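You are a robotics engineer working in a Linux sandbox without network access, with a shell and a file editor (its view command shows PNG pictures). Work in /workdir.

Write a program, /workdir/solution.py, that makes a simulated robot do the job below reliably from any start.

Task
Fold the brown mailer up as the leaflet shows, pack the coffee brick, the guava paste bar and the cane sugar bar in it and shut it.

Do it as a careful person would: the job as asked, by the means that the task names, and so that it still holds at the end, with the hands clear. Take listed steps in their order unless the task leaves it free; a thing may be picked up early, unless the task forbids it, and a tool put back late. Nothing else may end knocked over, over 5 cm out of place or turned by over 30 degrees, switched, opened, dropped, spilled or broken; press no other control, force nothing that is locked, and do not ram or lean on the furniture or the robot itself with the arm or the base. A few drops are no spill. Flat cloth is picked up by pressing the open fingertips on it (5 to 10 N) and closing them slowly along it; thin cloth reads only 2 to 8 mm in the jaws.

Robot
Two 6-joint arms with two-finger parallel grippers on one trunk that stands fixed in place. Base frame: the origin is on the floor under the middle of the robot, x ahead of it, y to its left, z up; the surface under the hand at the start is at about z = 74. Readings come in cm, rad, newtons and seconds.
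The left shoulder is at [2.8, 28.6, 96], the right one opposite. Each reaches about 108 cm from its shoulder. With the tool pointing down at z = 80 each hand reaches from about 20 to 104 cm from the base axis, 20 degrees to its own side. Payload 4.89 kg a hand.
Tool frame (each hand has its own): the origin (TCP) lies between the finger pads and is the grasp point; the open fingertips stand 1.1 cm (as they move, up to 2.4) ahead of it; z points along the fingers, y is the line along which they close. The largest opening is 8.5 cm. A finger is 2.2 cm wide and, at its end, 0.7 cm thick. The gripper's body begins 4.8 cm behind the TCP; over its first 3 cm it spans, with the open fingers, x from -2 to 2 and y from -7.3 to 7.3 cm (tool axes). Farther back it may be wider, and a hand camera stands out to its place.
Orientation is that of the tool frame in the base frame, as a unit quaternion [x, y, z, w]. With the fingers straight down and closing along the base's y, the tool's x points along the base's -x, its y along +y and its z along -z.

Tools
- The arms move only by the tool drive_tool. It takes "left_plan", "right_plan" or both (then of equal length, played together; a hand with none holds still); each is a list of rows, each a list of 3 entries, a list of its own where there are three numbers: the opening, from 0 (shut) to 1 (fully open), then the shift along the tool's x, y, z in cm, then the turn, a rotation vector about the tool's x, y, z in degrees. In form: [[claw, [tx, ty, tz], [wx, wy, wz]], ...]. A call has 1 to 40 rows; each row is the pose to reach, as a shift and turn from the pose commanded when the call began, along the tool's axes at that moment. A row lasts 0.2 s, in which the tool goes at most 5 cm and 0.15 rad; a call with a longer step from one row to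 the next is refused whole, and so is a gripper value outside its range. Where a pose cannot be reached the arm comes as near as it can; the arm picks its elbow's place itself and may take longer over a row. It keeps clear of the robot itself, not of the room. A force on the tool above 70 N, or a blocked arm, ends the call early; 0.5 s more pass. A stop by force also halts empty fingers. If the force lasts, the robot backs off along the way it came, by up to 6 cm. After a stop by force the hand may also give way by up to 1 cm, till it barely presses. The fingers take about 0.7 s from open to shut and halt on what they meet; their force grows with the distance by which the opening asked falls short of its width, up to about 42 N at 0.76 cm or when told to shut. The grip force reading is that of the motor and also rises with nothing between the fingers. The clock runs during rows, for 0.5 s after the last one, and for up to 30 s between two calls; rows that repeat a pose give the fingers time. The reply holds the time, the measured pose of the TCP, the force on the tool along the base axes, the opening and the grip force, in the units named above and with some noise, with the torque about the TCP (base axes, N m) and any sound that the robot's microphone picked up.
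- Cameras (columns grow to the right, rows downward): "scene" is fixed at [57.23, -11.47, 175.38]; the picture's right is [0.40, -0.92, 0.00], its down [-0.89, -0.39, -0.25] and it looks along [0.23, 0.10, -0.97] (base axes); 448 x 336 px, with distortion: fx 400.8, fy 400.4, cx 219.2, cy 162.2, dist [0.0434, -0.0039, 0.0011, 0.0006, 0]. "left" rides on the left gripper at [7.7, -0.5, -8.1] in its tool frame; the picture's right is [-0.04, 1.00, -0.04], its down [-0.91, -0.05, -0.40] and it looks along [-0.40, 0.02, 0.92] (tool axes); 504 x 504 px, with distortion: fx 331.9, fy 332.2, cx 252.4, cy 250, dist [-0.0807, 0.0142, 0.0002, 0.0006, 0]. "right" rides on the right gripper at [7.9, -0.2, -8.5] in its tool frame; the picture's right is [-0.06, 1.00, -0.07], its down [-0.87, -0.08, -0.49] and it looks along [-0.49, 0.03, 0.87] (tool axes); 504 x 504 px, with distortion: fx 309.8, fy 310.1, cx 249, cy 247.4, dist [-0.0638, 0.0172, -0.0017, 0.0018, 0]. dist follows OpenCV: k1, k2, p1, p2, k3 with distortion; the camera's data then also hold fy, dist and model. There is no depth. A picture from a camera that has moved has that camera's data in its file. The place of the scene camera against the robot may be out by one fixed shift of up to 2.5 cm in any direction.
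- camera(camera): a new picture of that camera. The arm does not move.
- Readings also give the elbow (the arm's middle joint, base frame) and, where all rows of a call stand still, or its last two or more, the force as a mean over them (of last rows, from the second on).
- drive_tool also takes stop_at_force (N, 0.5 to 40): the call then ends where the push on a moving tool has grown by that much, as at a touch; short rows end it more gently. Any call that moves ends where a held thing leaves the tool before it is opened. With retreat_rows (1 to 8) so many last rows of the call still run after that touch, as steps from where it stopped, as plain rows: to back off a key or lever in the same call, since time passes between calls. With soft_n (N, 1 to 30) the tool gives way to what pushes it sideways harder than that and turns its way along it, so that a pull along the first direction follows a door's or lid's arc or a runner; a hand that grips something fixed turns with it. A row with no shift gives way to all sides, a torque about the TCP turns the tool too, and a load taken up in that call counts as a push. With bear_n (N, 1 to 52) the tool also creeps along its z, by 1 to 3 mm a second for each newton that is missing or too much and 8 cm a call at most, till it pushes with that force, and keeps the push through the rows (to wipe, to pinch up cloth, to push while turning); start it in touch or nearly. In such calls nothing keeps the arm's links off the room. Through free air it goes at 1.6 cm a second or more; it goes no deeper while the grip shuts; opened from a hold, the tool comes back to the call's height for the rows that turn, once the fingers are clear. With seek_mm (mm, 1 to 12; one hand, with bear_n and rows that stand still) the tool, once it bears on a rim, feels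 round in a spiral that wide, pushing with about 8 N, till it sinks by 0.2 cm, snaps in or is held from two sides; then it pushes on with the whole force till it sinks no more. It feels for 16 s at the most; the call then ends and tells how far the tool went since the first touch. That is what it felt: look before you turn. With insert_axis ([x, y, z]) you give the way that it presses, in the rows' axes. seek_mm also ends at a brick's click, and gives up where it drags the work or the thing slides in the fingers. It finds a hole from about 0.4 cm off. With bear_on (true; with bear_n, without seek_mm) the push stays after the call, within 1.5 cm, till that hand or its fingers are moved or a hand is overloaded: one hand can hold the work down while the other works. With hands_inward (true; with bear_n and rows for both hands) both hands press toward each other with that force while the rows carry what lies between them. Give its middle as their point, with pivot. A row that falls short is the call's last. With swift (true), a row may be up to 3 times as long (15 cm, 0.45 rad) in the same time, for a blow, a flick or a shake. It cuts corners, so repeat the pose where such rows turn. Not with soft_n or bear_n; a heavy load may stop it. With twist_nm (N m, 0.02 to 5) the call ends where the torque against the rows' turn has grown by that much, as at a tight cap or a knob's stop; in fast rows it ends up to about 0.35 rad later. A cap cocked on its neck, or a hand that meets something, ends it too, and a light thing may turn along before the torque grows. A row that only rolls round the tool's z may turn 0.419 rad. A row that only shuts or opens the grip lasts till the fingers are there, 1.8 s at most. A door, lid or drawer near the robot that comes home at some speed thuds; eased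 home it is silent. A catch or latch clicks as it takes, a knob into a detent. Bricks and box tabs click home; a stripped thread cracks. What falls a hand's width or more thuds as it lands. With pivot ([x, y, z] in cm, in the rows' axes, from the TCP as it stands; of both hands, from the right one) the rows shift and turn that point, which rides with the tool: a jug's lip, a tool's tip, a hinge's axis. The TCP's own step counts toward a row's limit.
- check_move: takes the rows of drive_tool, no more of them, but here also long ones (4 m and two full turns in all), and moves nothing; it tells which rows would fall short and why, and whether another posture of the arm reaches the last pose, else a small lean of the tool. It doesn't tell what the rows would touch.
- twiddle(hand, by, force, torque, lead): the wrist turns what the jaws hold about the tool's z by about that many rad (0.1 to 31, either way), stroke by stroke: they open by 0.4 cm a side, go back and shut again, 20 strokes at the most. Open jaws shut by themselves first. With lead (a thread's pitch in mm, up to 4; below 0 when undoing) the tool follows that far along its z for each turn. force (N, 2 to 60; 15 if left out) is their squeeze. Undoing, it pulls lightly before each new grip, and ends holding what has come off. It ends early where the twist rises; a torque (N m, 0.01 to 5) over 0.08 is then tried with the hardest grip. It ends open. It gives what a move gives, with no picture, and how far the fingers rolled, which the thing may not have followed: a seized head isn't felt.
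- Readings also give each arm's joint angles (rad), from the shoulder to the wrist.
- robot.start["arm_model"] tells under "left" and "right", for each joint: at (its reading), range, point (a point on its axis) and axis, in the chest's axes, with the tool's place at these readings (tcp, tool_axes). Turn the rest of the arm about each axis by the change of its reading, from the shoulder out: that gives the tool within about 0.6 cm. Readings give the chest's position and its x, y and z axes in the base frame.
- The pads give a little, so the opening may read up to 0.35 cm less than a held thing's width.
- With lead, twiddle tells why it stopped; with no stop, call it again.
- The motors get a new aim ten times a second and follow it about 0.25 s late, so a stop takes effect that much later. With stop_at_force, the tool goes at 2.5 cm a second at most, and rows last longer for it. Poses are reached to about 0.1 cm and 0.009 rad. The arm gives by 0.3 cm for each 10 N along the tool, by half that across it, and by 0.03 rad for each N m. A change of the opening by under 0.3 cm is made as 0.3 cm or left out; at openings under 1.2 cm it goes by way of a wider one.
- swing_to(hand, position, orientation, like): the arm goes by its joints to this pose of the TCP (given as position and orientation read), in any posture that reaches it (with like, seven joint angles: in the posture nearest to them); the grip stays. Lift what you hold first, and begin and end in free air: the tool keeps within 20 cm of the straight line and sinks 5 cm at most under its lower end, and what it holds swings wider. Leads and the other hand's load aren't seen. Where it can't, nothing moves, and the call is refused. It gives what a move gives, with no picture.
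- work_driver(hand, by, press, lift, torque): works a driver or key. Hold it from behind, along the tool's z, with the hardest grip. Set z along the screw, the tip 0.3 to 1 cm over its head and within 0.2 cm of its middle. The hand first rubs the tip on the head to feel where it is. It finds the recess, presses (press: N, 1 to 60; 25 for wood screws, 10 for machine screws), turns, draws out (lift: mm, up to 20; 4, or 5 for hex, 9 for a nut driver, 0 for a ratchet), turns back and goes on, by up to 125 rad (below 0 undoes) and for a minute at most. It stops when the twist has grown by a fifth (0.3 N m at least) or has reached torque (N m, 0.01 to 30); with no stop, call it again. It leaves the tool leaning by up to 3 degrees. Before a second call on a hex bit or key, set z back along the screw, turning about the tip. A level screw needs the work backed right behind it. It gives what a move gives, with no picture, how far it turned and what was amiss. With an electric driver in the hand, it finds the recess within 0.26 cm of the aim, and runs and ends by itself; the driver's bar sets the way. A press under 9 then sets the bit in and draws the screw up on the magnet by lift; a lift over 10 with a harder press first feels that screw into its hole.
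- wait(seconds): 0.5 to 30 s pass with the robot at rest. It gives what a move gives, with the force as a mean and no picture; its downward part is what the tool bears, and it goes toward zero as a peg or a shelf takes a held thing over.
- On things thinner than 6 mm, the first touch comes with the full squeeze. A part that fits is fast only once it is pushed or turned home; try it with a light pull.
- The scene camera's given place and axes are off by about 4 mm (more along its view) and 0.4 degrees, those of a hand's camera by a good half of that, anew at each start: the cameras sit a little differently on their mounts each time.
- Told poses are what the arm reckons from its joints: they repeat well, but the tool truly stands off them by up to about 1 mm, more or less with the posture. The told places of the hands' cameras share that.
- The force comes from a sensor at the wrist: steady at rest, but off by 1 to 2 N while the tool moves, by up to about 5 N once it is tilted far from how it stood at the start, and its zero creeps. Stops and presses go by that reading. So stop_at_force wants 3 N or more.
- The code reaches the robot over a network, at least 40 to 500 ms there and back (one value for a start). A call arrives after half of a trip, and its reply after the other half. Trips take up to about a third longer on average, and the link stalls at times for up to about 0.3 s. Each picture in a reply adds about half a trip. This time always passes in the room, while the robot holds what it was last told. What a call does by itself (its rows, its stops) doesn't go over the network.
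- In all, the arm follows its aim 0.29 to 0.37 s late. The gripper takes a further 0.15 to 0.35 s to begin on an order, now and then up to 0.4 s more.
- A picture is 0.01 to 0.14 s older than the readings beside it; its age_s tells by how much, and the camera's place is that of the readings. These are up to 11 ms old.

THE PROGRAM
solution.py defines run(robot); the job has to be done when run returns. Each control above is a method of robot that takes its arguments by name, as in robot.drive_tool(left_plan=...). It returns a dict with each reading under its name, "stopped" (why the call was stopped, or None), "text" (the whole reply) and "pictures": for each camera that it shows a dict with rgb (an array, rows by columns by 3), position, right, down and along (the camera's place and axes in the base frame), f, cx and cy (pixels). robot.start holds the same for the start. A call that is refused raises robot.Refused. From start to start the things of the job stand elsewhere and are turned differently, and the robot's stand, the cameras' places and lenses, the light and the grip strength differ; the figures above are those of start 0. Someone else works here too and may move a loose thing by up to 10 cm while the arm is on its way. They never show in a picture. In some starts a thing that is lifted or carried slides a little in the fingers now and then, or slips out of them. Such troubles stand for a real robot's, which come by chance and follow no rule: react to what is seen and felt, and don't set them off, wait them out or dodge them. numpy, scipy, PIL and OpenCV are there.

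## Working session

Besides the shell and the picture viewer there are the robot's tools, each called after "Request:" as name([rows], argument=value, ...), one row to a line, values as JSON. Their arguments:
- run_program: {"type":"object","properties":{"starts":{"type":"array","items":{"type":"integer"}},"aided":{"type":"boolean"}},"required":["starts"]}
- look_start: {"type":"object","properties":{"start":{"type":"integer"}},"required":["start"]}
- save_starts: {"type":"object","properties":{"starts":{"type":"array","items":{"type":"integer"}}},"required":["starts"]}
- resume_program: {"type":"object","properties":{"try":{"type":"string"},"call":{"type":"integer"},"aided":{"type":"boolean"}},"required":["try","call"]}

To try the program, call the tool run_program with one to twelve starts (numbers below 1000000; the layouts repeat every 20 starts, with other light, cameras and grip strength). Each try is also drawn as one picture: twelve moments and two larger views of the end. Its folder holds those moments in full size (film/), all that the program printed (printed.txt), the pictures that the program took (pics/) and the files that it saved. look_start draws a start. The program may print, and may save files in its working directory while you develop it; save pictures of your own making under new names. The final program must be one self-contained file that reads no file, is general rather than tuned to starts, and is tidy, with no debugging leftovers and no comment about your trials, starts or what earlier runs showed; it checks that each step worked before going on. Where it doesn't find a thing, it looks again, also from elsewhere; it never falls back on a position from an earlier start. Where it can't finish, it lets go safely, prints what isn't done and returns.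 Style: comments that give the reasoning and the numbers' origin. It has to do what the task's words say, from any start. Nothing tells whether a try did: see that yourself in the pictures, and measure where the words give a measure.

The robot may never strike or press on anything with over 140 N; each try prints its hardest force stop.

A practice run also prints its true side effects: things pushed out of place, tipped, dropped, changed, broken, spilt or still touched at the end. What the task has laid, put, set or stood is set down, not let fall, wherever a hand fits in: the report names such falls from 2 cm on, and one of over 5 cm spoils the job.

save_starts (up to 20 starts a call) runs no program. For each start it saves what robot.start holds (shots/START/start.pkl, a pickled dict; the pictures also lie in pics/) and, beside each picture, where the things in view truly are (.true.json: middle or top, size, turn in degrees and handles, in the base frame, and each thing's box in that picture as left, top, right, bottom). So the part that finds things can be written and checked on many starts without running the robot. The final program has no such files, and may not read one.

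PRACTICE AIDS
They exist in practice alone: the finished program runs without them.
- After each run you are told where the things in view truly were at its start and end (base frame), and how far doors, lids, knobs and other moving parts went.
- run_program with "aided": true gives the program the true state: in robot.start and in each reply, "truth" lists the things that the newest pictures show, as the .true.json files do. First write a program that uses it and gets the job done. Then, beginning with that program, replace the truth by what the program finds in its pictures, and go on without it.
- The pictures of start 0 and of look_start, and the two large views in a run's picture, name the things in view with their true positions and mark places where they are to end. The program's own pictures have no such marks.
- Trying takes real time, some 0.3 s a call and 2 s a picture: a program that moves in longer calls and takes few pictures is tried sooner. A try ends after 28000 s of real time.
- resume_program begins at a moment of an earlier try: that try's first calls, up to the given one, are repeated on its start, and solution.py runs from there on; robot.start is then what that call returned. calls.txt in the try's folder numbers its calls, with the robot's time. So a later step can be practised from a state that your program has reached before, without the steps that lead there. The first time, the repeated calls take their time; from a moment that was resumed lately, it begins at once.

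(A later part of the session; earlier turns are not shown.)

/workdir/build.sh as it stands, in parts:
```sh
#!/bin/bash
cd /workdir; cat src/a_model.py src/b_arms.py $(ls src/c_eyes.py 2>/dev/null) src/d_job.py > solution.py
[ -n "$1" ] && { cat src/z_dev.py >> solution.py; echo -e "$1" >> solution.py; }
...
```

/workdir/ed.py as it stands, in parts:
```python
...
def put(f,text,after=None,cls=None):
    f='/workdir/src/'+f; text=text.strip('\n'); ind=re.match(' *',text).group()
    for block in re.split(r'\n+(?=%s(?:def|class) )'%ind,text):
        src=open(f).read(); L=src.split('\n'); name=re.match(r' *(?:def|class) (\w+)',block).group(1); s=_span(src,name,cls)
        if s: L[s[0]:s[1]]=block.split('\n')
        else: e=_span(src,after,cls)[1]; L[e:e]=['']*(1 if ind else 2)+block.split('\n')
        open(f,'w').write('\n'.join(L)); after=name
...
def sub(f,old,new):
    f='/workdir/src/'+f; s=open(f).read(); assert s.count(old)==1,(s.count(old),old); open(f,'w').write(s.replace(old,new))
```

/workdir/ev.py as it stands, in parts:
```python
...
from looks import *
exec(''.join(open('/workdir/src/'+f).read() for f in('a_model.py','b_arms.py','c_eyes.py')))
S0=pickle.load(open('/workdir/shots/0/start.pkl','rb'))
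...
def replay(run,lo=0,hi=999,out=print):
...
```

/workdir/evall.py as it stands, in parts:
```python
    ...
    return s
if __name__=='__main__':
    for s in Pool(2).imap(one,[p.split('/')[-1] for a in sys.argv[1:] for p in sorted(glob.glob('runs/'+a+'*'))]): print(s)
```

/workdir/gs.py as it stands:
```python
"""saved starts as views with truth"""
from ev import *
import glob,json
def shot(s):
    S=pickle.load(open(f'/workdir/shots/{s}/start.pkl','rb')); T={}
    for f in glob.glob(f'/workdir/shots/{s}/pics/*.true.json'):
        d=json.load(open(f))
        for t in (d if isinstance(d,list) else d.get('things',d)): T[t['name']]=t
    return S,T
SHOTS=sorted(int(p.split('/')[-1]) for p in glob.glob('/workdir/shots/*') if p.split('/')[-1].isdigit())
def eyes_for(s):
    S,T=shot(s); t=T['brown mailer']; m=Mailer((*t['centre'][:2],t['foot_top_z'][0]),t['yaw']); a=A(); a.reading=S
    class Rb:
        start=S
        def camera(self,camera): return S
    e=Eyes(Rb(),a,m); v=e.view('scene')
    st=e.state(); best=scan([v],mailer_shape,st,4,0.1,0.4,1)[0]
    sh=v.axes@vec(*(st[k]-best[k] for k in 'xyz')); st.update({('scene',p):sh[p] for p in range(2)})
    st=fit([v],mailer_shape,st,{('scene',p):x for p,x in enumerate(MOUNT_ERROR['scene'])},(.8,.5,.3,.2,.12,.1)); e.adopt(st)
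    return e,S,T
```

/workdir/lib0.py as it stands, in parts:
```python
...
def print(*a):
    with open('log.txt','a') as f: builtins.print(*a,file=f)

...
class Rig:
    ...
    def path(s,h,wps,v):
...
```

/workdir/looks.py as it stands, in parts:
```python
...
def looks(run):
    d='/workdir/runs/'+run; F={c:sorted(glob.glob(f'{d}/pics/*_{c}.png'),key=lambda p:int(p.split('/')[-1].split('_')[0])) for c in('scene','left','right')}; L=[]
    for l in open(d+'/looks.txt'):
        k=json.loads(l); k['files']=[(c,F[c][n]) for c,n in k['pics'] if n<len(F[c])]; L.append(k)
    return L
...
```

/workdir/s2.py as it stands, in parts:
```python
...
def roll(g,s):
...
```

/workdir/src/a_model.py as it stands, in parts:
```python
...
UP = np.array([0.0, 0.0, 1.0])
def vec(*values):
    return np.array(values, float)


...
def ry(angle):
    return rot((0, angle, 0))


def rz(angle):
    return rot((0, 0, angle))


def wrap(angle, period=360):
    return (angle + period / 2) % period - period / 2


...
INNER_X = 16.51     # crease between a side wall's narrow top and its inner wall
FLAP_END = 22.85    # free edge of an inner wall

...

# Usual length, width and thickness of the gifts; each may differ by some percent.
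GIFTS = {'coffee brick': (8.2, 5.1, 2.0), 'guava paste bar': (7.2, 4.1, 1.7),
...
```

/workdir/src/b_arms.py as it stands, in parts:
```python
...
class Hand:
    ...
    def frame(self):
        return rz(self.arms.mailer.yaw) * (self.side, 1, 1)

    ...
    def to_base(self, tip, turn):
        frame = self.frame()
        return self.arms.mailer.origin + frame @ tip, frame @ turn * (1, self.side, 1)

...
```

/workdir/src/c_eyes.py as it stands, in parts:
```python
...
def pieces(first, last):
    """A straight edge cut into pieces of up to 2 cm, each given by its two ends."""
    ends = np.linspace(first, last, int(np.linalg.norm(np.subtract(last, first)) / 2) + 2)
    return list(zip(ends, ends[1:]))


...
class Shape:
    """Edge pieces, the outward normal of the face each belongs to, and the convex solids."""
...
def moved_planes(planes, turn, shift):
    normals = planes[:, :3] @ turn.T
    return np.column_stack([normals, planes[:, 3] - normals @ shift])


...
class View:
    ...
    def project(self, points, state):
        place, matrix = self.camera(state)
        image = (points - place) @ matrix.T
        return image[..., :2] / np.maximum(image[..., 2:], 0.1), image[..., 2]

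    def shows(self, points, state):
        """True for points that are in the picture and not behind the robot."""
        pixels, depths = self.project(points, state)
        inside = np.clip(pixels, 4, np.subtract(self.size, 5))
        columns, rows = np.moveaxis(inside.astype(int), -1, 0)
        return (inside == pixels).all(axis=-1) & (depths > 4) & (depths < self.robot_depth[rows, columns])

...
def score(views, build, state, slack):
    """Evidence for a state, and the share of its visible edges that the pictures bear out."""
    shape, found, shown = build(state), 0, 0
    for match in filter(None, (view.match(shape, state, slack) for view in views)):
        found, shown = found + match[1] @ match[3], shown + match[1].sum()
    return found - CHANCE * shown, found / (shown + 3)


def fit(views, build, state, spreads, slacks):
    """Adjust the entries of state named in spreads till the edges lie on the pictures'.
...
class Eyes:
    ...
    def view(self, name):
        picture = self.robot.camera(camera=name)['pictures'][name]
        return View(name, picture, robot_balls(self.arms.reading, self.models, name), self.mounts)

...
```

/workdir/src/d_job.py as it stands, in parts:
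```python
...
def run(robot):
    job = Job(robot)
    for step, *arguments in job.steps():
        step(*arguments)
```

View /workdir/v/a.png

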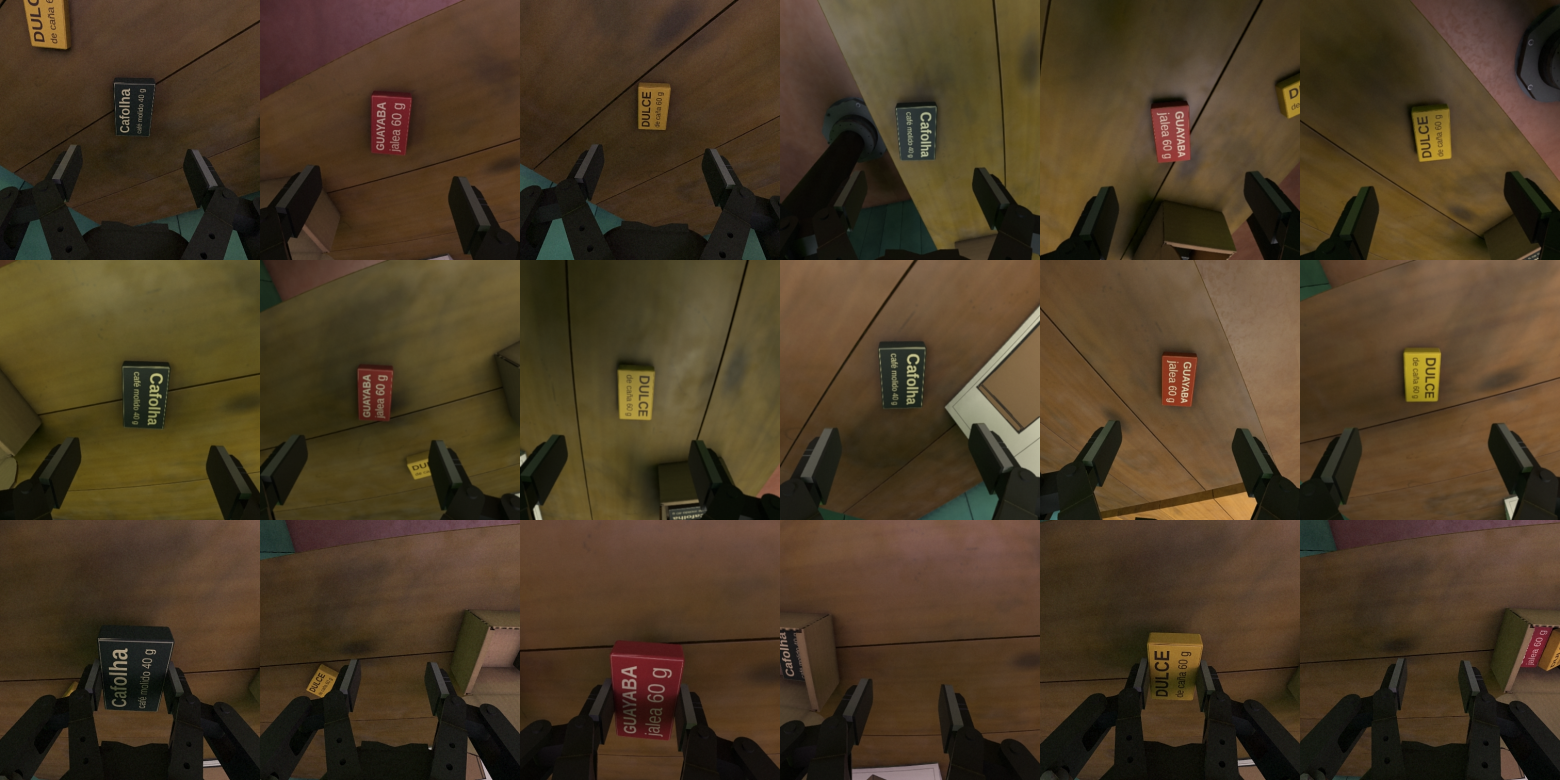

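```bash
cd /workdir && python - <<'E'
from ed import *
s=open('src/a_model.py').read()
i=s.index("# Usual length, width")
s=s[:i]+'''# Each gift's usual length, width and thickness, which may differ by some percent, and
# how it stands out from wood or card in log brightness, redness and yellowness.
GIFTS = {'coffee brick': ((8.2, 5.1, 2.0), (-0.1, -0.35, -0.25)),
         'guava paste bar': ((7.2, 4.1, 1.7), (0.25, 0.55, 0.05)),
         'cane sugar bar': ((6.6, 4.05, 1.7), (0.4, -0.05, 0.55))}


class Gift:
    """A gift: the middle of its underside, the heading and slope of its length, its size."""

    def __init__(self, state):
        self.state, self.name = state, state['gift']
        self.foot, self.yaw = vec(state['x'], state['y'], state['z']), state['yaw']
        self.axes = rz(self.yaw) @ ry(state['slope'])
        self.size = state['scale'] * vec(*GIFTS[self.name][0])
        self.width = self.size[1]

    def outline(self):
        """The corners and the middles of the sides of its top, in the base frame."""
        ring = [(1, -1), (1, 0), (1, 1), (0, 1), (-1, 1), (-1, 0), (-1, -1), (0, -1)]
        return np.array([(x / 2, y / 2, 1) for x, y in ring]) * self.size @ self.axes.T + self.foot

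'''
s=s.replace("FLAP_END = 22.85 ","FLAP_END = 22.8  ")
open('src/a_model.py','w').write(s)
put('c_eyes.py','''
def box_edges():
    """The edges of a unit box that stands on its origin, the long ones in more pieces."""
    corners = [vec(x, y, z) for x in (-0.5, 0.5) for y in (-0.5, 0.5) for z in (0, 1)]
    stretch = vec(13, 9, 3)
    return np.array([piece for first in corners for last in corners if sorted(last - first) == [0, 0, 1]
                     for piece in pieces(first * stretch, last * stretch)]) / stretch


def gift_shape(state):
    size, slope = Gift(state).size, ry(state['slope'])
    planes = np.column_stack([np.vstack([np.eye(3), -np.eye(3)]),
                              -np.tile(size, 2) * (0.5, 0.5, 1, 0.5, 0.5, 0)])
    return Shape(state, BOX_EDGES * size @ slope.T, np.full((len(BOX_EDGES), 3), 1e-3),
                 [moved_planes(planes, slope, np.zeros(3))])
''',after='mailer_shape')
sub('c_eyes.py','''/ stretch


def gift_shape''','''/ stretch


BOX_EDGES = box_edges()


def gift_shape''')
put('c_eyes.py','''
def patches(view, state, reach, count):
    """Oblongs within reach cm that stand out on all four sides the way the gift does.

    Gives the best few, each as its likeness (0 to 1) and the gift's state.
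    """
    gift, step = Gift(state), max(0.25, reach / 110)
    contrast = vec(*GIFTS[gift.name][1]) * (0.5, 1, 1)
    length, width = gift.size[:2] / step
    band = int(1.2 / step) | 1
    line = np.arange(-reach - 6, reach + 6, step)
    grid = np.stack([*np.meshgrid(line, line), np.zeros((len(line),) * 2)], axis=-1)
    found = []
    for yaw in gift.yaw + np.arange(0, 180, 12):
        feet = grid @ rz(yaw).T + gift.foot
        tops = feet + gift.size[2] * UP
        shown = np.float32(view.shows(tops, state))[..., None]
        colours = cv2.remap(view.colour, np.float32(view.project(tops, state)[0]), None, cv2.INTER_LINEAR)
        layers = np.dstack([colours * np.float32([0.5, 1, 1]) * shown, shown])

        def mean(columns, rows):
            sums = cv2.blur(layers, (int(columns) | 1, int(rows) | 1), borderType=cv2.BORDER_CONSTANT)
            return sums[..., :3] / (sums[..., 3:] + 1e-3), np.minimum(2 * sums[..., 3], 1)

        (inside, whole), likeness = mean(0.85 * length, 0.85 * width), 1
        for axis, extent, (beside, seen) in ((1, length, mean(band, width)), (0, width, mean(length, band))):
            for side in (1, -1):
                offset = side * round((extent + band) / 2 + 0.3 / step)
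                steps = inside - np.roll(beside, offset, axis)
                alike = 2 * steps @ contrast / ((steps ** 2).sum(axis=-1) + contrast @ contrast)
                # A side that is hidden, or that another gift lies against, still counts a little.
                likeness = likeness * (0.2 + 0.8 * np.roll(seen, offset, axis) * np.maximum(alike, 0) ** 2)
        likeness = whole * np.sqrt(likeness)
        for _ in range(count):
            best = np.unravel_index(likeness.argmax(), likeness.shape)
            found.append((likeness[best], {**state, 'x': feet[best][0], 'y': feet[best][1], 'yaw': yaw}))
            cv2.circle(likeness, (int(best[1]), int(best[0])), int(length), 0, -1)
    kept = []
    for likeness, place in sorted(found, key=lambda patch: -patch[0]):
        if sum(np.hypot(place['x'] - other['x'], place['y'] - other['y']) < 5 for _, other in kept) < 3:
            kept.append((likeness, place))
    return kept[:3 * count]
''',after='scan')
put('c_eyes.py','''
    def sight(self, view, guess, reach):
        """The gift that a view shows within reach cm of the guess, or None."""
        spreads = {'x': 1, 'y': 1, 'yaw': 10, 'scale': 0.04}
        found = []
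        for likeness, state in patches(view, {**guess.state, **self.mounts}, reach, 3):
            state = fit([view], gift_shape, state, spreads, (0.5, 0.4, 0.3, 0.2, 0.12, 0.08))
            found.append((likeness * score([view], gift_shape, state, 0.12)[1], Gift(state), likeness))
        self.found = found
        quality, gift, _ = max(found, key=lambda pair: pair[0])
        return gift
''',after='look')
E
cat > gv.py <<'E'
from gs import *
def guess(n,z,x=75,y=0,yaw=0): return Gift(dict(gift=n,x=x,y=y,z=z,yaw=yaw,slope=0,scale=1))
def report(e,t):
    d=lambda g:np.linalg.norm(g.foot[:2]-t['centre'][:2])
    ok=[f for f in e.found if d(f[1])<3]; bad=[f for f in e.found if d(f[1])>=3]
    b=max([f[0] for f in bad]+[0])
    if not ok: return 'MISS bad %.2f'%b,0,b
    q,g,l=max(ok,key=lambda f:f[0])
    return 'q%.2f l%.2f d%.2f y%3.0f w%5.2f bad %.2f'%(q,l,d(g),wrap(g.yaw-t['yaw'],180),g.width-t['size'][1],b),q,b
def one(s):
    e,S,T=eyes_for(s); v=e.view('scene'); o='%2d'%s; t0=time.time()
    for n in GIFTS:
        e.sight(v,guess(n,e.mailer.origin[2]),55); o+=' | %-38s'%report(e,T.get(n,dict(centre=[0,0])))[0]
    return o+' %.1f'%(time.time()-t0)
if __name__=='__main__':
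    from multiprocessing import Pool
    for o in Pool(2).imap(one,SHOTS): print(o)
E
python gv.py
```

```text
 0 | q0.56 l0.80 d0.13 y  0 w-0.08 bad 0.08 | q0.38 l0.53 d0.10 y -1 w-0.07 bad 0.03 | q0.36 l0.54 d0.15 y -1 w 0.09 bad 0.01 0.9
 1 | q0.36 l0.71 d0.29 y -1 w 0.10 bad 0.06 | q0.50 l0.89 d0.19 y -3 w-0.01 bad 0.07 | q0.43 l0.90 d0.21 y  3 w 0.08 bad 0.05 0.9
 2 | q0.21 l0.50 d0.65 y  2 w 0.22 bad 0.11 | q0.25 l0.57 d0.28 y  3 w 0.27 bad 0.09 | q0.47 l0.92 d0.31 y  6 w 0.17 bad 0.10 0.9
 3 | q0.39 l0.94 d0.88 y -0 w 0.40 bad 0.16 | q0.33 l0.78 d0.82 y  1 w 0.32 bad 0.07 | q0.44 l0.84 d0.31 y -2 w 0.21 bad 0.03 0.9
 4 | q0.46 l0.74 d0.20 y  1 w-0.05 bad 0.12 | q0.53 l0.96 d0.07 y -1 w 0.11 bad 0.09 | q0.56 l0.98 d0.18 y -2 w 0.06 bad 0.04 0.9
 5 | MISS bad 0.10                          | q0.40 l0.91 d0.60 y  1 w 0.11 bad 0.04 | q0.46 l0.95 d0.23 y -1 w 0.17 bad 0.03 0.9
 6 | q0.27 l0.77 d0.70 y-13 w-0.06 bad 0.11 | MISS bad 0.06                          | q0.07 l0.31 d0.44 y-15 w-0.07 bad 0.04 0.9
 7 | q0.32 l0.76 d0.66 y  1 w 0.24 bad 0.08 | MISS bad 0.10                          | q0.49 l0.89 d0.15 y  4 w 0.07 bad 0.05 0.9
 8 | q0.42 l0.74 d0.34 y  2 w-0.34 bad 0.08 | q0.25 l0.53 d0.42 y  1 w 0.11 bad 0.07 | MISS bad 0.03                          0.9
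 9 | q0.19 l0.46 d1.02 y  1 w-0.22 bad 0.09 | q0.57 l0.81 d0.13 y -0 w 0.12 bad 0.04 | q0.64 l0.96 d0.11 y -0 w 0.14 bad 0.04 0.9
10 | q0.33 l0.81 d0.60 y 11 w 0.02 bad 0.14 | q0.02 l0.16 d2.29 y  4 w-0.20 bad 0.03 | q0.57 l0.92 d0.10 y -1 w 0.06 bad 0.05 0.9
11 | MISS bad 0.13                          | q0.24 l0.63 d0.45 y -7 w-0.12 bad 0.05 | q0.22 l0.59 d1.95 y-87 w-0.26 bad 0.11 0.9
12 | q0.37 l0.85 d0.56 y  4 w 0.06 bad 0.17 | q0.25 l0.59 d1.39 y -6 w-0.24 bad 0.07 | q0.02 l0.18 d2.74 y-53 w-0.04 bad 0.03 0.9
13 | MISS bad 0.13                          | q0.38 l0.69 d0.18 y -2 w-0.04 bad 0.05 | q0.29 l0.95 d0.07 y-18 w-0.14 bad 0.04 0.9
14 | q0.26 l0.73 d1.09 y -1 w 0.33 bad 0.09 | q0.46 l0.70 d0.19 y  1 w-0.08 bad 0.05 | q0.42 l0.66 d0.21 y  0 w-0.02 bad 0.06 0.9
15 | q0.43 l0.66 d0.26 y -1 w-0.07 bad 0.08 | q0.57 l0.95 d0.19 y  0 w 0.01 bad 0.08 | q0.35 l0.92 d0.40 y 14 w 0.07 bad 0.02 0.9
16 | q0.53 l0.84 d0.20 y  1 w-0.06 bad 0.07 | q0.60 l0.86 d0.23 y  0 w 0.18 bad 0.04 | q0.57 l0.97 d0.24 y -0 w-0.02 bad 0.03 0.9
17 | q0.26 l0.71 d0.61 y-11 w-0.20 bad 0.14 | q0.35 l0.84 d0.60 y -9 w-0.10 bad 0.07 | q0.49 l0.84 d0.18 y  0 w-0.08 bad 0.10 0.9
18 | q0.32 l0.70 d0.49 y -2 w 0.12 bad 0.08 | q0.47 l0.85 d0.21 y  0 w 0.01 bad 0.05 | q0.28 l0.93 d0.36 y 13 w-0.12 bad 0.06 0.9
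19 | q0.52 l0.80 d0.26 y  0 w-0.12 bad 0.10 | q0.59 l0.86 d0.12 y -0 w 0.08 bad 0.03 | q0.63 l0.97 d0.18 y -0 w 0.05 bad 0.04 0.9
20 | q0.40 l0.61 d0.16 y  0 w-0.10 bad 0.07 | q0.46 l0.63 d0.10 y -1 w-0.01 bad 0.04 | q0.25 l0.96 d0.08 y-23 w 0.06 bad 0.10 0.9
21 | q0.19 l0.50 d0.43 y -0 w 0.10 bad 0.07 | q0.36 l0.95 d0.32 y -8 w-0.08 bad 0.08 | q0.40 l0.86 d0.16 y  0 w 0.07 bad 0.04 0.9
22 | q0.18 l0.40 d0.83 y  3 w 0.20 bad 0.11 | q0.36 l0.84 d0.60 y -0 w 0.34 bad 0.05 | q0.46 l0.97 d0.29 y  6 w 0.18 bad 0.05 0.9
23 | q0.12 l0.33 d0.52 y  4 w 0.37 bad 0.13 | q0.52 l0.96 d0.38 y  0 w 0.17 bad 0.08 | q0.57 l0.91 d0.23 y  0 w 0.15 bad 0.03 0.9
27 | q0.39 l0.86 d1.19 y -1 w 0.32 bad 0.14 | MISS bad 0.08                          | q0.44 l0.90 d0.12 y  4 w-0.01 bad 0.03 0.9
29 | q0.24 l0.84 d0.82 y 14 w-0.34 bad 0.16 | q0.37 l0.84 d0.31 y -8 w-0.08 bad 0.07 | q0.45 l0.90 d0.22 y  2 w 0.17 bad 0.03 0.9
33 | MISS bad 0.14                          | q0.26 l0.50 d0.52 y  0 w-0.18 bad 0.09 | q0.52 l0.94 d0.16 y -3 w-0.02 bad 0.04 0.9
38 | q0.04 l0.24 d1.04 y 60 w 0.18 bad 0.08 | q0.57 l0.93 d0.23 y -1 w-0.03 bad 0.03 | q0.44 l0.81 d0.25 y -0 w-0.04 bad 0.03 0.9
39 | q0.32 l0.54 d0.30 y -2 w-0.28 bad 0.07 | q0.65 l0.93 d0.09 y -1 w 0.17 bad 0.06 | q0.49 l0.90 d0.19 y  1 w 0.12 bad 0.04 0.8
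40 | q0.32 l0.66 d0.24 y -0 w-0.11 bad 0.08 | q0.10 l0.35 d2.16 y 66 w-0.22 bad 0.10 | q0.24 l0.89 d0.16 y-37 w 0.04 bad 0.04 0.9
49 | q0.26 l0.50 d0.85 y  2 w-0.27 bad 0.07 | q0.54 l0.85 d0.11 y -0 w 0.07 bad 0.07 | q0.23 l0.77 d1.30 y -3 w 0.22 bad 0.04 0.9
53 | MISS bad 0.17                          | q0.24 l0.81 d1.30 y 22 w-0.23 bad 0.08 | q0.39 l0.85 d0.25 y -6 w-0.06 bad 0.04 0.9
58 | q0.54 l0.89 d0.34 y -1 w 0.03 bad 0.09 | q0.51 l0.82 d0.18 y  0 w 0.01 bad 0.05 | q0.43 l0.75 d0.23 y -1 w-0.06 bad 0.04 0.9
59 | q0.41 l0.56 d0.20 y -0 w-0.21 bad 0.05 | q0.50 l0.74 d0.06 y -1 w 0.04 bad 0.03 | q0.18 l0.92 d0.46 y 31 w 0.05 bad 0.05 0.9
```

```bash
cd /workdir && python - <<'E'
from ed import *
put('c_eyes.py','''
def patches(view, state, reach, count):
    """Printed oblongs within reach cm that stand out on all four sides as the gift does.

    Gives the best few, each as its likeness (0 to 1) and the gift's state. Redness
    counts most, since the wood's brightness and yellowness vary twice as much.
    """
    gift, step, weights = Gift(state), max(0.25, reach / 110), np.float32([0.5, 1, 0.6])
    contrast = GIFTS[gift.name][1] * weights
    length, width = gift.size[:2] / step
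    band = int(1.2 / step) | 1
    line = np.arange(-reach - 6, reach + 6, step)
    grid = np.stack([*np.meshgrid(line, line), np.zeros((len(line),) * 2)], axis=-1)
    found = []
    for yaw in gift.yaw + np.arange(-84, 90, 12):
        feet = grid @ rz(yaw).T + gift.foot
        tops = feet + gift.size[2] * UP
        shown = np.float32(view.shows(tops, state))[..., None]
        colours = cv2.remap(view.colour, np.float32(view.project(tops, state)[0]), None,
                            cv2.INTER_LINEAR) * weights

        def mean(layers, columns, rows):
            sums = cv2.blur(np.dstack([layers * shown, shown]), (int(columns) | 1, int(rows) | 1),
                            borderType=cv2.BORDER_CONSTANT)
            return sums[..., :3] / (sums[..., 3:] + 1e-6), np.minimum(2 * sums[..., 3], 1)

        inside, whole = mean(colours, 0.85 * length, 0.85 * width)
        lettering = abs(mean(colours ** 2, 0.85 * length, 0.85 * width)[0] - inside ** 2)[..., 0]
        sides = 1
        for axis, extent, (beside, seen) in ((1, length, mean(colours, band, width)),
                                             (0, width, mean(colours, length, band))):
            for side in (1, -1):
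                offset = side * round((extent + band) / 2 + 0.3 / step)
                steps = inside - np.roll(beside, offset, axis)
                share = np.maximum(steps @ contrast, 0) / (contrast @ contrast)
                alike = share ** 2 / ((steps ** 2).sum(axis=-1) / (contrast @ contrast) + 0.12)
                # A side that is hidden, or that another gift lies against, still counts a little.
                sides = sides * (0.2 + 0.8 * np.roll(seen, offset, axis) * alike ** 2)
        likeness = whole * np.sqrt(sides) * lettering / (lettering + 0.02 ** 2)
        for _ in range(count):
            best = np.unravel_index(likeness.argmax(), likeness.shape)
            found.append((likeness[best], {**state, 'x': feet[best][0], 'y': feet[best][1], 'yaw': yaw}))
            cv2.circle(likeness, (int(best[1]), int(best[0])), int(length), 0, -1)
    kept = []
    for likeness, place in sorted(found, key=lambda patch: -patch[0]):
        if sum(np.hypot(place['x'] - other['x'], place['y'] - other['y']) < 5 for _, other in kept) < 3:
            kept.append((likeness, place))
    return kept[:3 * count]
''')
sub('a_model.py','(-0.1, -0.35, -0.25)','(-0.1, -0.35, -0.2)')
E
python gv.py
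cat > gh.py <<'E'
"""gift sightings in recorded runs"""
from gv import *
def one(run):
    L=looks(run); o=[]
    if not any(k['kind']=='check' for k in L): return ''
    res,e=replay(run,0,0,out=lambda *a:0); e.mailer.origin[2]-=.1
    for i,k in enumerate(L):
        if k['kind']=='check':
            e.robot.files=k['files']; e.arms.reading={**S0,**k['reading']}; v=e.view(k['files'][-1][0]); t=k['truth']['gifts'][k['name']]; s='%s %-6s'%(run[-3:],k['name'][:6])
            for n in GIFTS:
                e.sight(v,guess(n,e.mailer.origin[2],*t['centre'][:2]),14); s+=' | %-38s'%report(e,k['truth']['gifts'].get(n,dict(centre=[0,0])))[0]
            o.append(s)
    return '\n'.join(o)
if __name__=='__main__':
    from multiprocessing import Pool
    for s in Pool(2).imap(one,[p.split('/')[-1] for a in sys.argv[1:] for p in sorted(glob.glob('runs/'+a+'*'))]):
        if s: print(s)
E
python gh.py 039 04
```

```text
 0 | q0.28 l0.42 d0.13 y  0 w-0.07 bad 0.06 | q0.22 l0.31 d0.10 y -1 w-0.07 bad 0.02 | q0.19 l0.28 d0.15 y -1 w 0.09 bad 0.02 1.0
 1 | q0.21 l0.41 d0.32 y -1 w 0.11 bad 0.11 | q0.31 l0.55 d0.19 y -3 w-0.01 bad 0.03 | q0.24 l0.51 d0.21 y  3 w 0.08 bad 0.02 1.0
 2 | q0.18 l0.42 d0.65 y  2 w 0.22 bad 0.09 | q0.15 l0.34 d0.28 y  3 w 0.27 bad 0.05 | q0.27 l0.53 d0.31 y  6 w 0.17 bad 0.02 1.0
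 3 | q0.35 l0.63 d0.26 y  0 w 0.05 bad 0.10 | q0.20 l0.46 d0.82 y  1 w 0.32 bad 0.04 | q0.23 l0.43 d0.41 y -2 w 0.24 bad 0.02 1.0
 4 | q0.32 l0.52 d0.21 y -0 w-0.04 bad 0.09 | q0.34 l0.62 d0.07 y -1 w 0.11 bad 0.05 | q0.35 l0.61 d0.17 y -2 w 0.06 bad 0.02 1.0
 5 | MISS bad 0.12                          | q0.27 l0.62 d0.60 y  1 w 0.11 bad 0.03 | q0.26 l0.55 d0.23 y  3 w 0.16 bad 0.02 1.0
 6 | q0.17 l0.50 d0.70 y-13 w-0.06 bad 0.12 | MISS bad 0.04                          | q0.05 l0.20 d0.44 y-15 w-0.07 bad 0.01 1.0
 7 | q0.13 l0.32 d0.66 y  1 w 0.24 bad 0.12 | MISS bad 0.07                          | q0.21 l0.48 d0.04 y  8 w 0.09 bad 0.03 1.0
 8 | q0.18 l0.48 d1.54 y  3 w-0.39 bad 0.07 | q0.14 l0.29 d0.48 y  1 w 0.11 bad 0.04 | MISS bad 0.01                          1.0
 9 | q0.07 l0.25 d2.28 y 82 w-0.44 bad 0.11 | q0.32 l0.46 d0.13 y -0 w 0.12 bad 0.03 | q0.42 l0.64 d0.12 y -0 w 0.14 bad 0.01 1.0
10 | q0.18 l0.44 d0.60 y 11 w 0.02 bad 0.07 | MISS bad 0.02                          | q0.31 l0.50 d0.08 y -1 w 0.06 bad 0.02 1.0
11 | q0.06 l0.20 d1.86 y 90 w-0.26 bad 0.09 | q0.21 l0.44 d0.72 y  1 w-0.27 bad 0.04 | q0.11 l0.27 d1.53 y 90 w-0.26 bad 0.03 1.0
12 | q0.26 l0.61 d0.56 y  4 w 0.06 bad 0.11 | q0.12 l0.36 d0.76 y-18 w-0.18 bad 0.05 | q0.02 l0.13 d1.31 y-89 w-0.06 bad 0.02 1.0
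13 | MISS bad 0.14                          | q0.20 l0.36 d0.18 y -2 w-0.04 bad 0.03 | q0.39 l0.67 d0.12 y  0 w-0.05 bad 0.03 1.0
14 | q0.20 l0.39 d0.64 y  2 w 0.30 bad 0.12 | q0.37 l0.55 d0.19 y -0 w-0.07 bad 0.04 | q0.19 l0.31 d0.21 y  0 w-0.02 bad 0.03 1.0
15 | q0.13 l0.25 d1.00 y  0 w-0.04 bad 0.04 | q0.40 l0.66 d0.20 y -1 w 0.01 bad 0.05 | q0.36 l0.58 d0.21 y  1 w 0.09 bad 0.01 1.0
16 | q0.27 l0.57 d1.02 y  1 w-0.02 bad 0.08 | q0.38 l0.53 d0.22 y  0 w 0.18 bad 0.03 | q0.38 l0.64 d0.24 y  1 w-0.02 bad 0.02 1.0
17 | q0.11 l0.30 d0.82 y -4 w-0.19 bad 0.08 | q0.23 l0.54 d0.60 y -9 w-0.10 bad 0.05 | q0.28 l0.48 d0.21 y  1 w-0.11 bad 0.04 1.0
18 | q0.28 l0.62 d0.49 y -2 w 0.11 bad 0.06 | q0.30 l0.55 d0.21 y  0 w 0.01 bad 0.03 | q0.36 l0.69 d0.19 y -1 w-0.03 bad 0.02 1.0
19 | q0.42 l0.65 d0.26 y  0 w-0.12 bad 0.06 | q0.36 l0.52 d0.12 y -0 w 0.08 bad 0.03 | q0.41 l0.64 d0.23 y  0 w 0.09 bad 0.01 1.0
20 | q0.29 l0.44 d0.16 y  0 w-0.10 bad 0.05 | q0.27 l0.37 d0.10 y  0 w-0.01 bad 0.02 | q0.46 l0.74 d0.19 y -0 w 0.11 bad 0.02 1.0
21 | q0.08 l0.21 d0.61 y -1 w 0.10 bad 0.09 | q0.30 l0.68 d0.76 y -0 w-0.20 bad 0.04 | q0.19 l0.42 d0.16 y  0 w 0.07 bad 0.02 1.0
22 | q0.14 l0.30 d0.89 y  1 w 0.19 bad 0.09 | q0.27 l0.63 d0.61 y -0 w 0.34 bad 0.03 | q0.35 l0.66 d0.22 y  2 w 0.20 bad 0.01 1.0
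23 | MISS bad 0.10                          | q0.33 l0.61 d0.38 y  0 w 0.17 bad 0.05 | q0.32 l0.52 d0.23 y -0 w 0.15 bad 0.01 1.0
27 | q0.30 l0.67 d1.21 y -0 w 0.31 bad 0.09 | MISS bad 0.03                          | q0.26 l0.55 d0.49 y  1 w-0.00 bad 0.01 1.0
29 | q0.13 l0.43 d0.91 y 12 w-0.45 bad 0.12 | q0.26 l0.58 d0.55 y -1 w-0.19 bad 0.06 | q0.25 l0.50 d0.22 y  2 w 0.17 bad 0.01 1.0
33 | MISS bad 0.13                          | q0.07 l0.27 d1.79 y 34 w-0.21 bad 0.06 | q0.32 l0.57 d0.20 y -3 w-0.01 bad 0.02 1.0
38 | MISS bad 0.06                          | q0.41 l0.66 d0.23 y -1 w-0.03 bad 0.02 | q0.20 l0.37 d0.33 y -0 w-0.01 bad 0.01 1.0
39 | q0.16 l0.27 d0.30 y -1 w-0.29 bad 0.05 | q0.39 l0.56 d0.09 y -1 w 0.17 bad 0.04 | q0.29 l0.53 d0.19 y  1 w 0.12 bad 0.01 1.0
40 | q0.12 l0.31 d0.94 y  0 w-0.00 bad 0.07 | q0.06 l0.23 d2.15 y 66 w-0.21 bad 0.07 | q0.32 l0.57 d0.19 y -1 w 0.15 bad 0.01 1.0
49 | q0.09 l0.37 d0.76 y 26 w-0.40 bad 0.05 | q0.38 l0.59 d0.11 y -0 w 0.07 bad 0.03 | q0.20 l0.37 d0.21 y -0 w 0.20 bad 0.01 1.0
53 | MISS bad 0.13                          | q0.18 l0.48 d1.23 y 13 w-0.23 bad 0.06 | q0.19 l0.47 d0.47 y -8 w-0.08 bad 0.02 1.0
58 | q0.30 l0.50 d0.34 y -1 w 0.03 bad 0.05 | q0.34 l0.55 d0.18 y  0 w 0.01 bad 0.04 | q0.20 l0.36 d0.23 y -1 w-0.06 bad 0.03 1.0
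59 | q0.32 l0.43 d0.20 y -0 w-0.21 bad 0.04 | q0.36 l0.56 d0.06 y  0 w 0.07 bad 0.03 | q0.44 l0.73 d0.15 y  1 w 0.08 bad 0.02 1.0
100 coffee | q0.49 l0.61 d0.01 y  0 w-0.13 bad 0.01 | MISS bad 0.02                          | q0.08 l0.21 d0.43 y  4 w 0.03 bad 0.01
100 guava  | MISS bad 0.02                          | q0.50 l0.63 d0.05 y  0 w-0.12 bad 0.01 | MISS bad 0.02                         
100 cane s | MISS bad 0.02                          | MISS bad 0.02                          | q0.30 l0.38 d0.08 y -1 w-0.02 bad 0.01
104 coffee | q0.22 l0.43 d0.57 y  2 w-0.11 bad 0.07 | MISS bad 0.03                          | MISS bad 0.02                         
104 guava  | MISS bad 0.02                          | q0.39 l0.64 d0.25 y -1 w 0.14 bad 0.03 | q0.03 l0.13 d2.30 y 86 w-0.01 bad 0.02
104 cane s | MISS bad 0.04                          | MISS bad 0.03                          | q0.34 l0.42 d0.05 y  0 w-0.03 bad 0.02
106 coffee | q0.31 l0.39 d0.11 y -0 w-0.20 bad 0.01 | MISS bad 0.01                          | MISS bad 0.01                         
106 guava  | MISS bad 0.02                          | q0.53 l0.67 d0.04 y -0 w-0.03 bad 0.01 | q0.05 l0.15 d1.49 y-90 w-0.03 bad 0.01
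106 cane s | MISS bad 0.01                          | MISS bad 0.01                          | q0.18 l0.24 d0.06 y -0 w-0.05 bad 0.01
107 coffee | q0.54 l0.71 d0.07 y  0 w-0.06 bad 0.02 | MISS bad 0.02                          | MISS bad 0.02                         
107 guava  | MISS bad 0.02                          | q0.42 l0.56 d0.10 y -1 w-0.21 bad 0.01 | MISS bad 0.03                         
107 cane s | MISS bad 0.01                          | MISS bad 0.01                          | q0.50 l0.64 d0.01 y -0 w-0.07 bad 0.01
111 coffee | q0.07 l0.19 d2.70 y 84 w-0.40 bad 0.08 | MISS bad 0.02                          | MISS bad 0.02                         
111 guava  | MISS bad 0.02                          | q0.54 l0.71 d0.08 y  2 w-0.08 bad 0.03 | MISS bad 0.01                         
111 cane s | MISS bad 0.05                          | q0.02 l0.11 d1.48 y 70 w-0.19 bad 0.03 | q0.34 l0.44 d0.03 y -0 w-0.04 bad 0.02
119 coffee | q0.39 l0.51 d0.16 y  1 w-0.25 bad 0.01 | MISS bad 0.01                          | q0.51 l0.65 d0.14 y  0 w 0.03 bad 0.02
119 guava  | MISS bad 0.04                          | q0.58 l0.75 d0.02 y  1 w-0.03 bad 0.01 | MISS bad 0.01                         
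119 cane s | MISS bad 0.02                          | MISS bad 0.02                          | q0.52 l0.66 d0.22 y  1 w 0.04 bad 0.01
```

```bash
cd /workdir && cat > /tmp/c2.py <<'E'
import sys; sys.path.insert(0,'/workdir')
from gv import *
np.set_printoptions(precision=2,suppress=True,linewidth=200,sign=' ',floatmode='fixed')
crops=[]
for run in sorted(p.split('/')[-1] for p in glob.glob('runs/041*')):
    L=looks(run); res,e=replay(run,0,0,out=lambda *a:0); st=e.state()
    def samp(v,P):
        ok=v.shows(P,st); px=v.project(P[ok],st)[0].round().astype(int); return v.colour[px[:,1],px[:,0]]
    g=e.mailer.to_base(np.array([(x,y,.3) for x in np.linspace(-8,8,17) for y in np.linspace(-10,20,31)]))
    card={}
    for v in e.surveys: card.setdefault(v.name,[]).append(np.median(samp(v,g),0))
    print(run,{k:np.array(v).ravel() for k,v in card.items()})
    for i,k in enumerate(L):
        if k['kind']=='check' or k['kind']=='gift' and 'pick' in k['where']:
            e.robot.files=k['files']; e.arms.reading={**S0,**k['reading']}; v=e.view(k['files'][-1][0]); t=k['truth']['gifts'][k['name']]
            P=np.array([(x,y,.5) for x in np.linspace(-.42,.42,45) for y in np.linspace(-.38,.38,29)])*t['size']@rz(t['yaw']).T+t['centre']
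            ring=np.array([(x,y,0) for x in np.linspace(-6,6,13) for y in np.linspace(-5,5,11) if abs(x)>5 or abs(y)>3.5])@rz(t['yaw']).T+t['centre']
            c=samp(v,P); C=np.mean(card[v.name],0)
            if len(c): print('  ',k['name'][:5],v.name[0],c.mean(0)-C,c.std(0),'ring',np.median(samp(v,ring),0)-C)
E
python /tmp/c2.py
```

```text
041_start100 {'scene': array([ 4.72,  0.36,  0.39], dtype=float32), 'left': array([ 4.65,  0.33,  0.32,  4.78,  0.34,  0.31], dtype=float32), 'right': array([ 4.92,  0.26,  0.32,  4.85,  0.27,  0.31], dtype=float32)}
   coffe s [-0.64 -0.24 -0.25] [ 0.31  0.03  0.04] ring [-0.74  0.11  0.12]
   coffe r [-0.95 -0.33 -0.25] [ 0.46  0.11  0.09] ring [-0.90  0.09  0.15]
   guava s [-0.07  0.65 -0.08] [ 0.14  0.14  0.04] ring [-0.37  0.11  0.07]
   guava l [-0.34  0.73  0.02] [ 0.33  0.43  0.09] ring [-0.60  0.09  0.23]
   cane  s [-0.16  0.14  0.46] [ 0.12  0.03  0.06] ring [-0.57  0.11  0.13]
   cane  r [-0.47  0.13  0.53] [ 0.30  0.06  0.11] ring [-0.86  0.09  0.19]
041_start104 {'scene': array([ 5.00,  0.26,  0.27], dtype=float32), 'left': array([ 4.79,  0.14,  0.29,  4.87,  0.14,  0.28], dtype=float32), 'right': array([ 4.94,  0.26,  0.36,  4.96,  0.25,  0.35], dtype=float32)}
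   coffe s [-0.36 -0.25 -0.21] [ 0.23  0.03  0.04] ring [-0.34  0.05  0.17]
   coffe l [-0.43 -0.29 -0.26] [ 0.35  0.06  0.10] ring [-0.43  0.02  0.18]
   guava s [-0.27  0.61  0.08] [ 0.17  0.15  0.06] ring [-0.56  0.05  0.20]
   guava r [-0.19  0.50 -0.03] [ 0.26  0.31  0.09] ring [-0.45 -0.00  0.04]
   cane  s [-0.33  0.05  0.52] [ 0.10  0.03  0.08] ring [-0.61  0.05  0.22]
   cane  r [-0.39  0.03  0.62] [ 0.24  0.03  0.14] ring [-0.58  0.04  0.21]
041_start106 {'scene': array([ 4.81,  0.20,  0.46], dtype=float32), 'left': array([ 4.92,  0.10,  0.49,  4.92,  0.11,  0.48], dtype=float32), 'right': array([ 4.88,  0.11,  0.37,  4.91,  0.12,  0.36], dtype=float32)}
   coffe s [-0.40 -0.21 -0.21] [ 0.26  0.03  0.04] ring [-0.43  0.09  0.25]
   coffe l [-0.82 -0.24 -0.22] [ 0.44  0.08  0.12] ring [-0.72  0.07  0.35]
   guava s [-0.19  0.58  0.01] [ 0.17  0.18  0.07] ring [-0.58  0.05  0.16]
   guava r [-0.55  0.60  0.09] [ 0.32  0.38  0.13] ring [-0.87  0.05  0.22]
   cane  s [-0.21  0.09  0.56] [ 0.10  0.02  0.07] ring [-0.57  0.08  0.25]
   cane  r [-0.16  0.07  0.39] [ 0.17  0.01  0.09] ring [-0.47  0.04  0.14]
041_start107 {'scene': array([ 5.08,  0.16,  0.36], dtype=float32), 'left': array([ 4.97,  0.12,  0.40,  5.05,  0.13,  0.39], dtype=float32), 'right': array([ 5.04,  0.17,  0.43,  5.13,  0.18,  0.43], dtype=float32)}
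   coffe s [-0.79 -0.30 -0.23] [ 0.28  0.06  0.05] ring [-0.74  0.20  0.09]
   coffe r [-0.88 -0.29 -0.26] [ 0.45  0.08  0.11] ring [-0.80  0.16  0.05]
   guava s [-0.06  0.59  0.08] [ 0.16  0.19  0.09] ring [-0.26  0.19  0.00]
   guava l [-0.40  0.67  0.24] [ 0.34  0.36  0.24] ring [-0.54  0.18  0.04]
   cane  s [-0.35  0.04  0.88] [ 0.15  0.01  0.18] ring [-0.67  0.24  0.11]
   cane  r [-0.46  0.02  0.78] [ 0.22  0.03  0.13] ring [-0.74  0.17  0.07]
041_start111 {'scene': array([ 4.89,  0.31,  0.53], dtype=float32), 'left': array([ 4.81,  0.31,  0.44,  4.86,  0.31,  0.43], dtype=float32), 'right': array([ 4.86,  0.31,  0.52,  4.89,  0.31,  0.52], dtype=float32)}
   coffe s [-0.51 -0.22 -0.26] [ 0.29  0.02  0.04] ring [-0.49 -0.02  0.16]
   coffe r [-0.48 -0.23 -0.29] [ 0.34  0.05  0.09] ring [-0.42 -0.05  0.06]
   guava s [-0.29  0.65  0.18] [ 0.19  0.18  0.12] ring [-0.64 -0.03  0.23]
   guava r [-0.36  0.72  0.09] [ 0.35  0.45  0.16] ring [-0.67 -0.05  0.20]
   cane  s [ 0.06  0.03  0.52] [ 0.11  0.02  0.08] ring [-0.24 -0.02  0.13]
   cane  l [-0.20  0.02  0.70] [ 0.24  0.04  0.12] ring [-0.44 -0.03  0.26]
041_start119 {'scene': array([ 5.01,  0.13,  0.36], dtype=float32), 'left': array([ 4.97,  0.17,  0.33,  5.00,  0.18,  0.33], dtype=float32), 'right': array([ 4.96,  0.21,  0.40,  5.00,  0.21,  0.39], dtype=float32)}
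   coffe s [-0.54 -0.21 -0.23] [ 0.29  0.04  0.05] ring [-0.57  0.02 -0.01]
   coffe r [-0.92 -0.33 -0.22] [ 0.45  0.10  0.10] ring [-0.85  0.00  0.05]
   guava s [-0.06  0.57  0.04] [ 0.16  0.14  0.06] ring [-0.37  0.01 -0.02]
   guava l [-0.34  0.63  0.13] [ 0.31  0.40  0.14] ring [-0.56  0.01  0.05]
   cane  s [-0.20  0.06  0.58] [ 0.13  0.02  0.08] ring [-0.67  0.02  0.02]
   cane  r [-0.54  0.04  0.87] [ 0.23  0.03  0.14] ring [-0.89  0.00  0.10]
```

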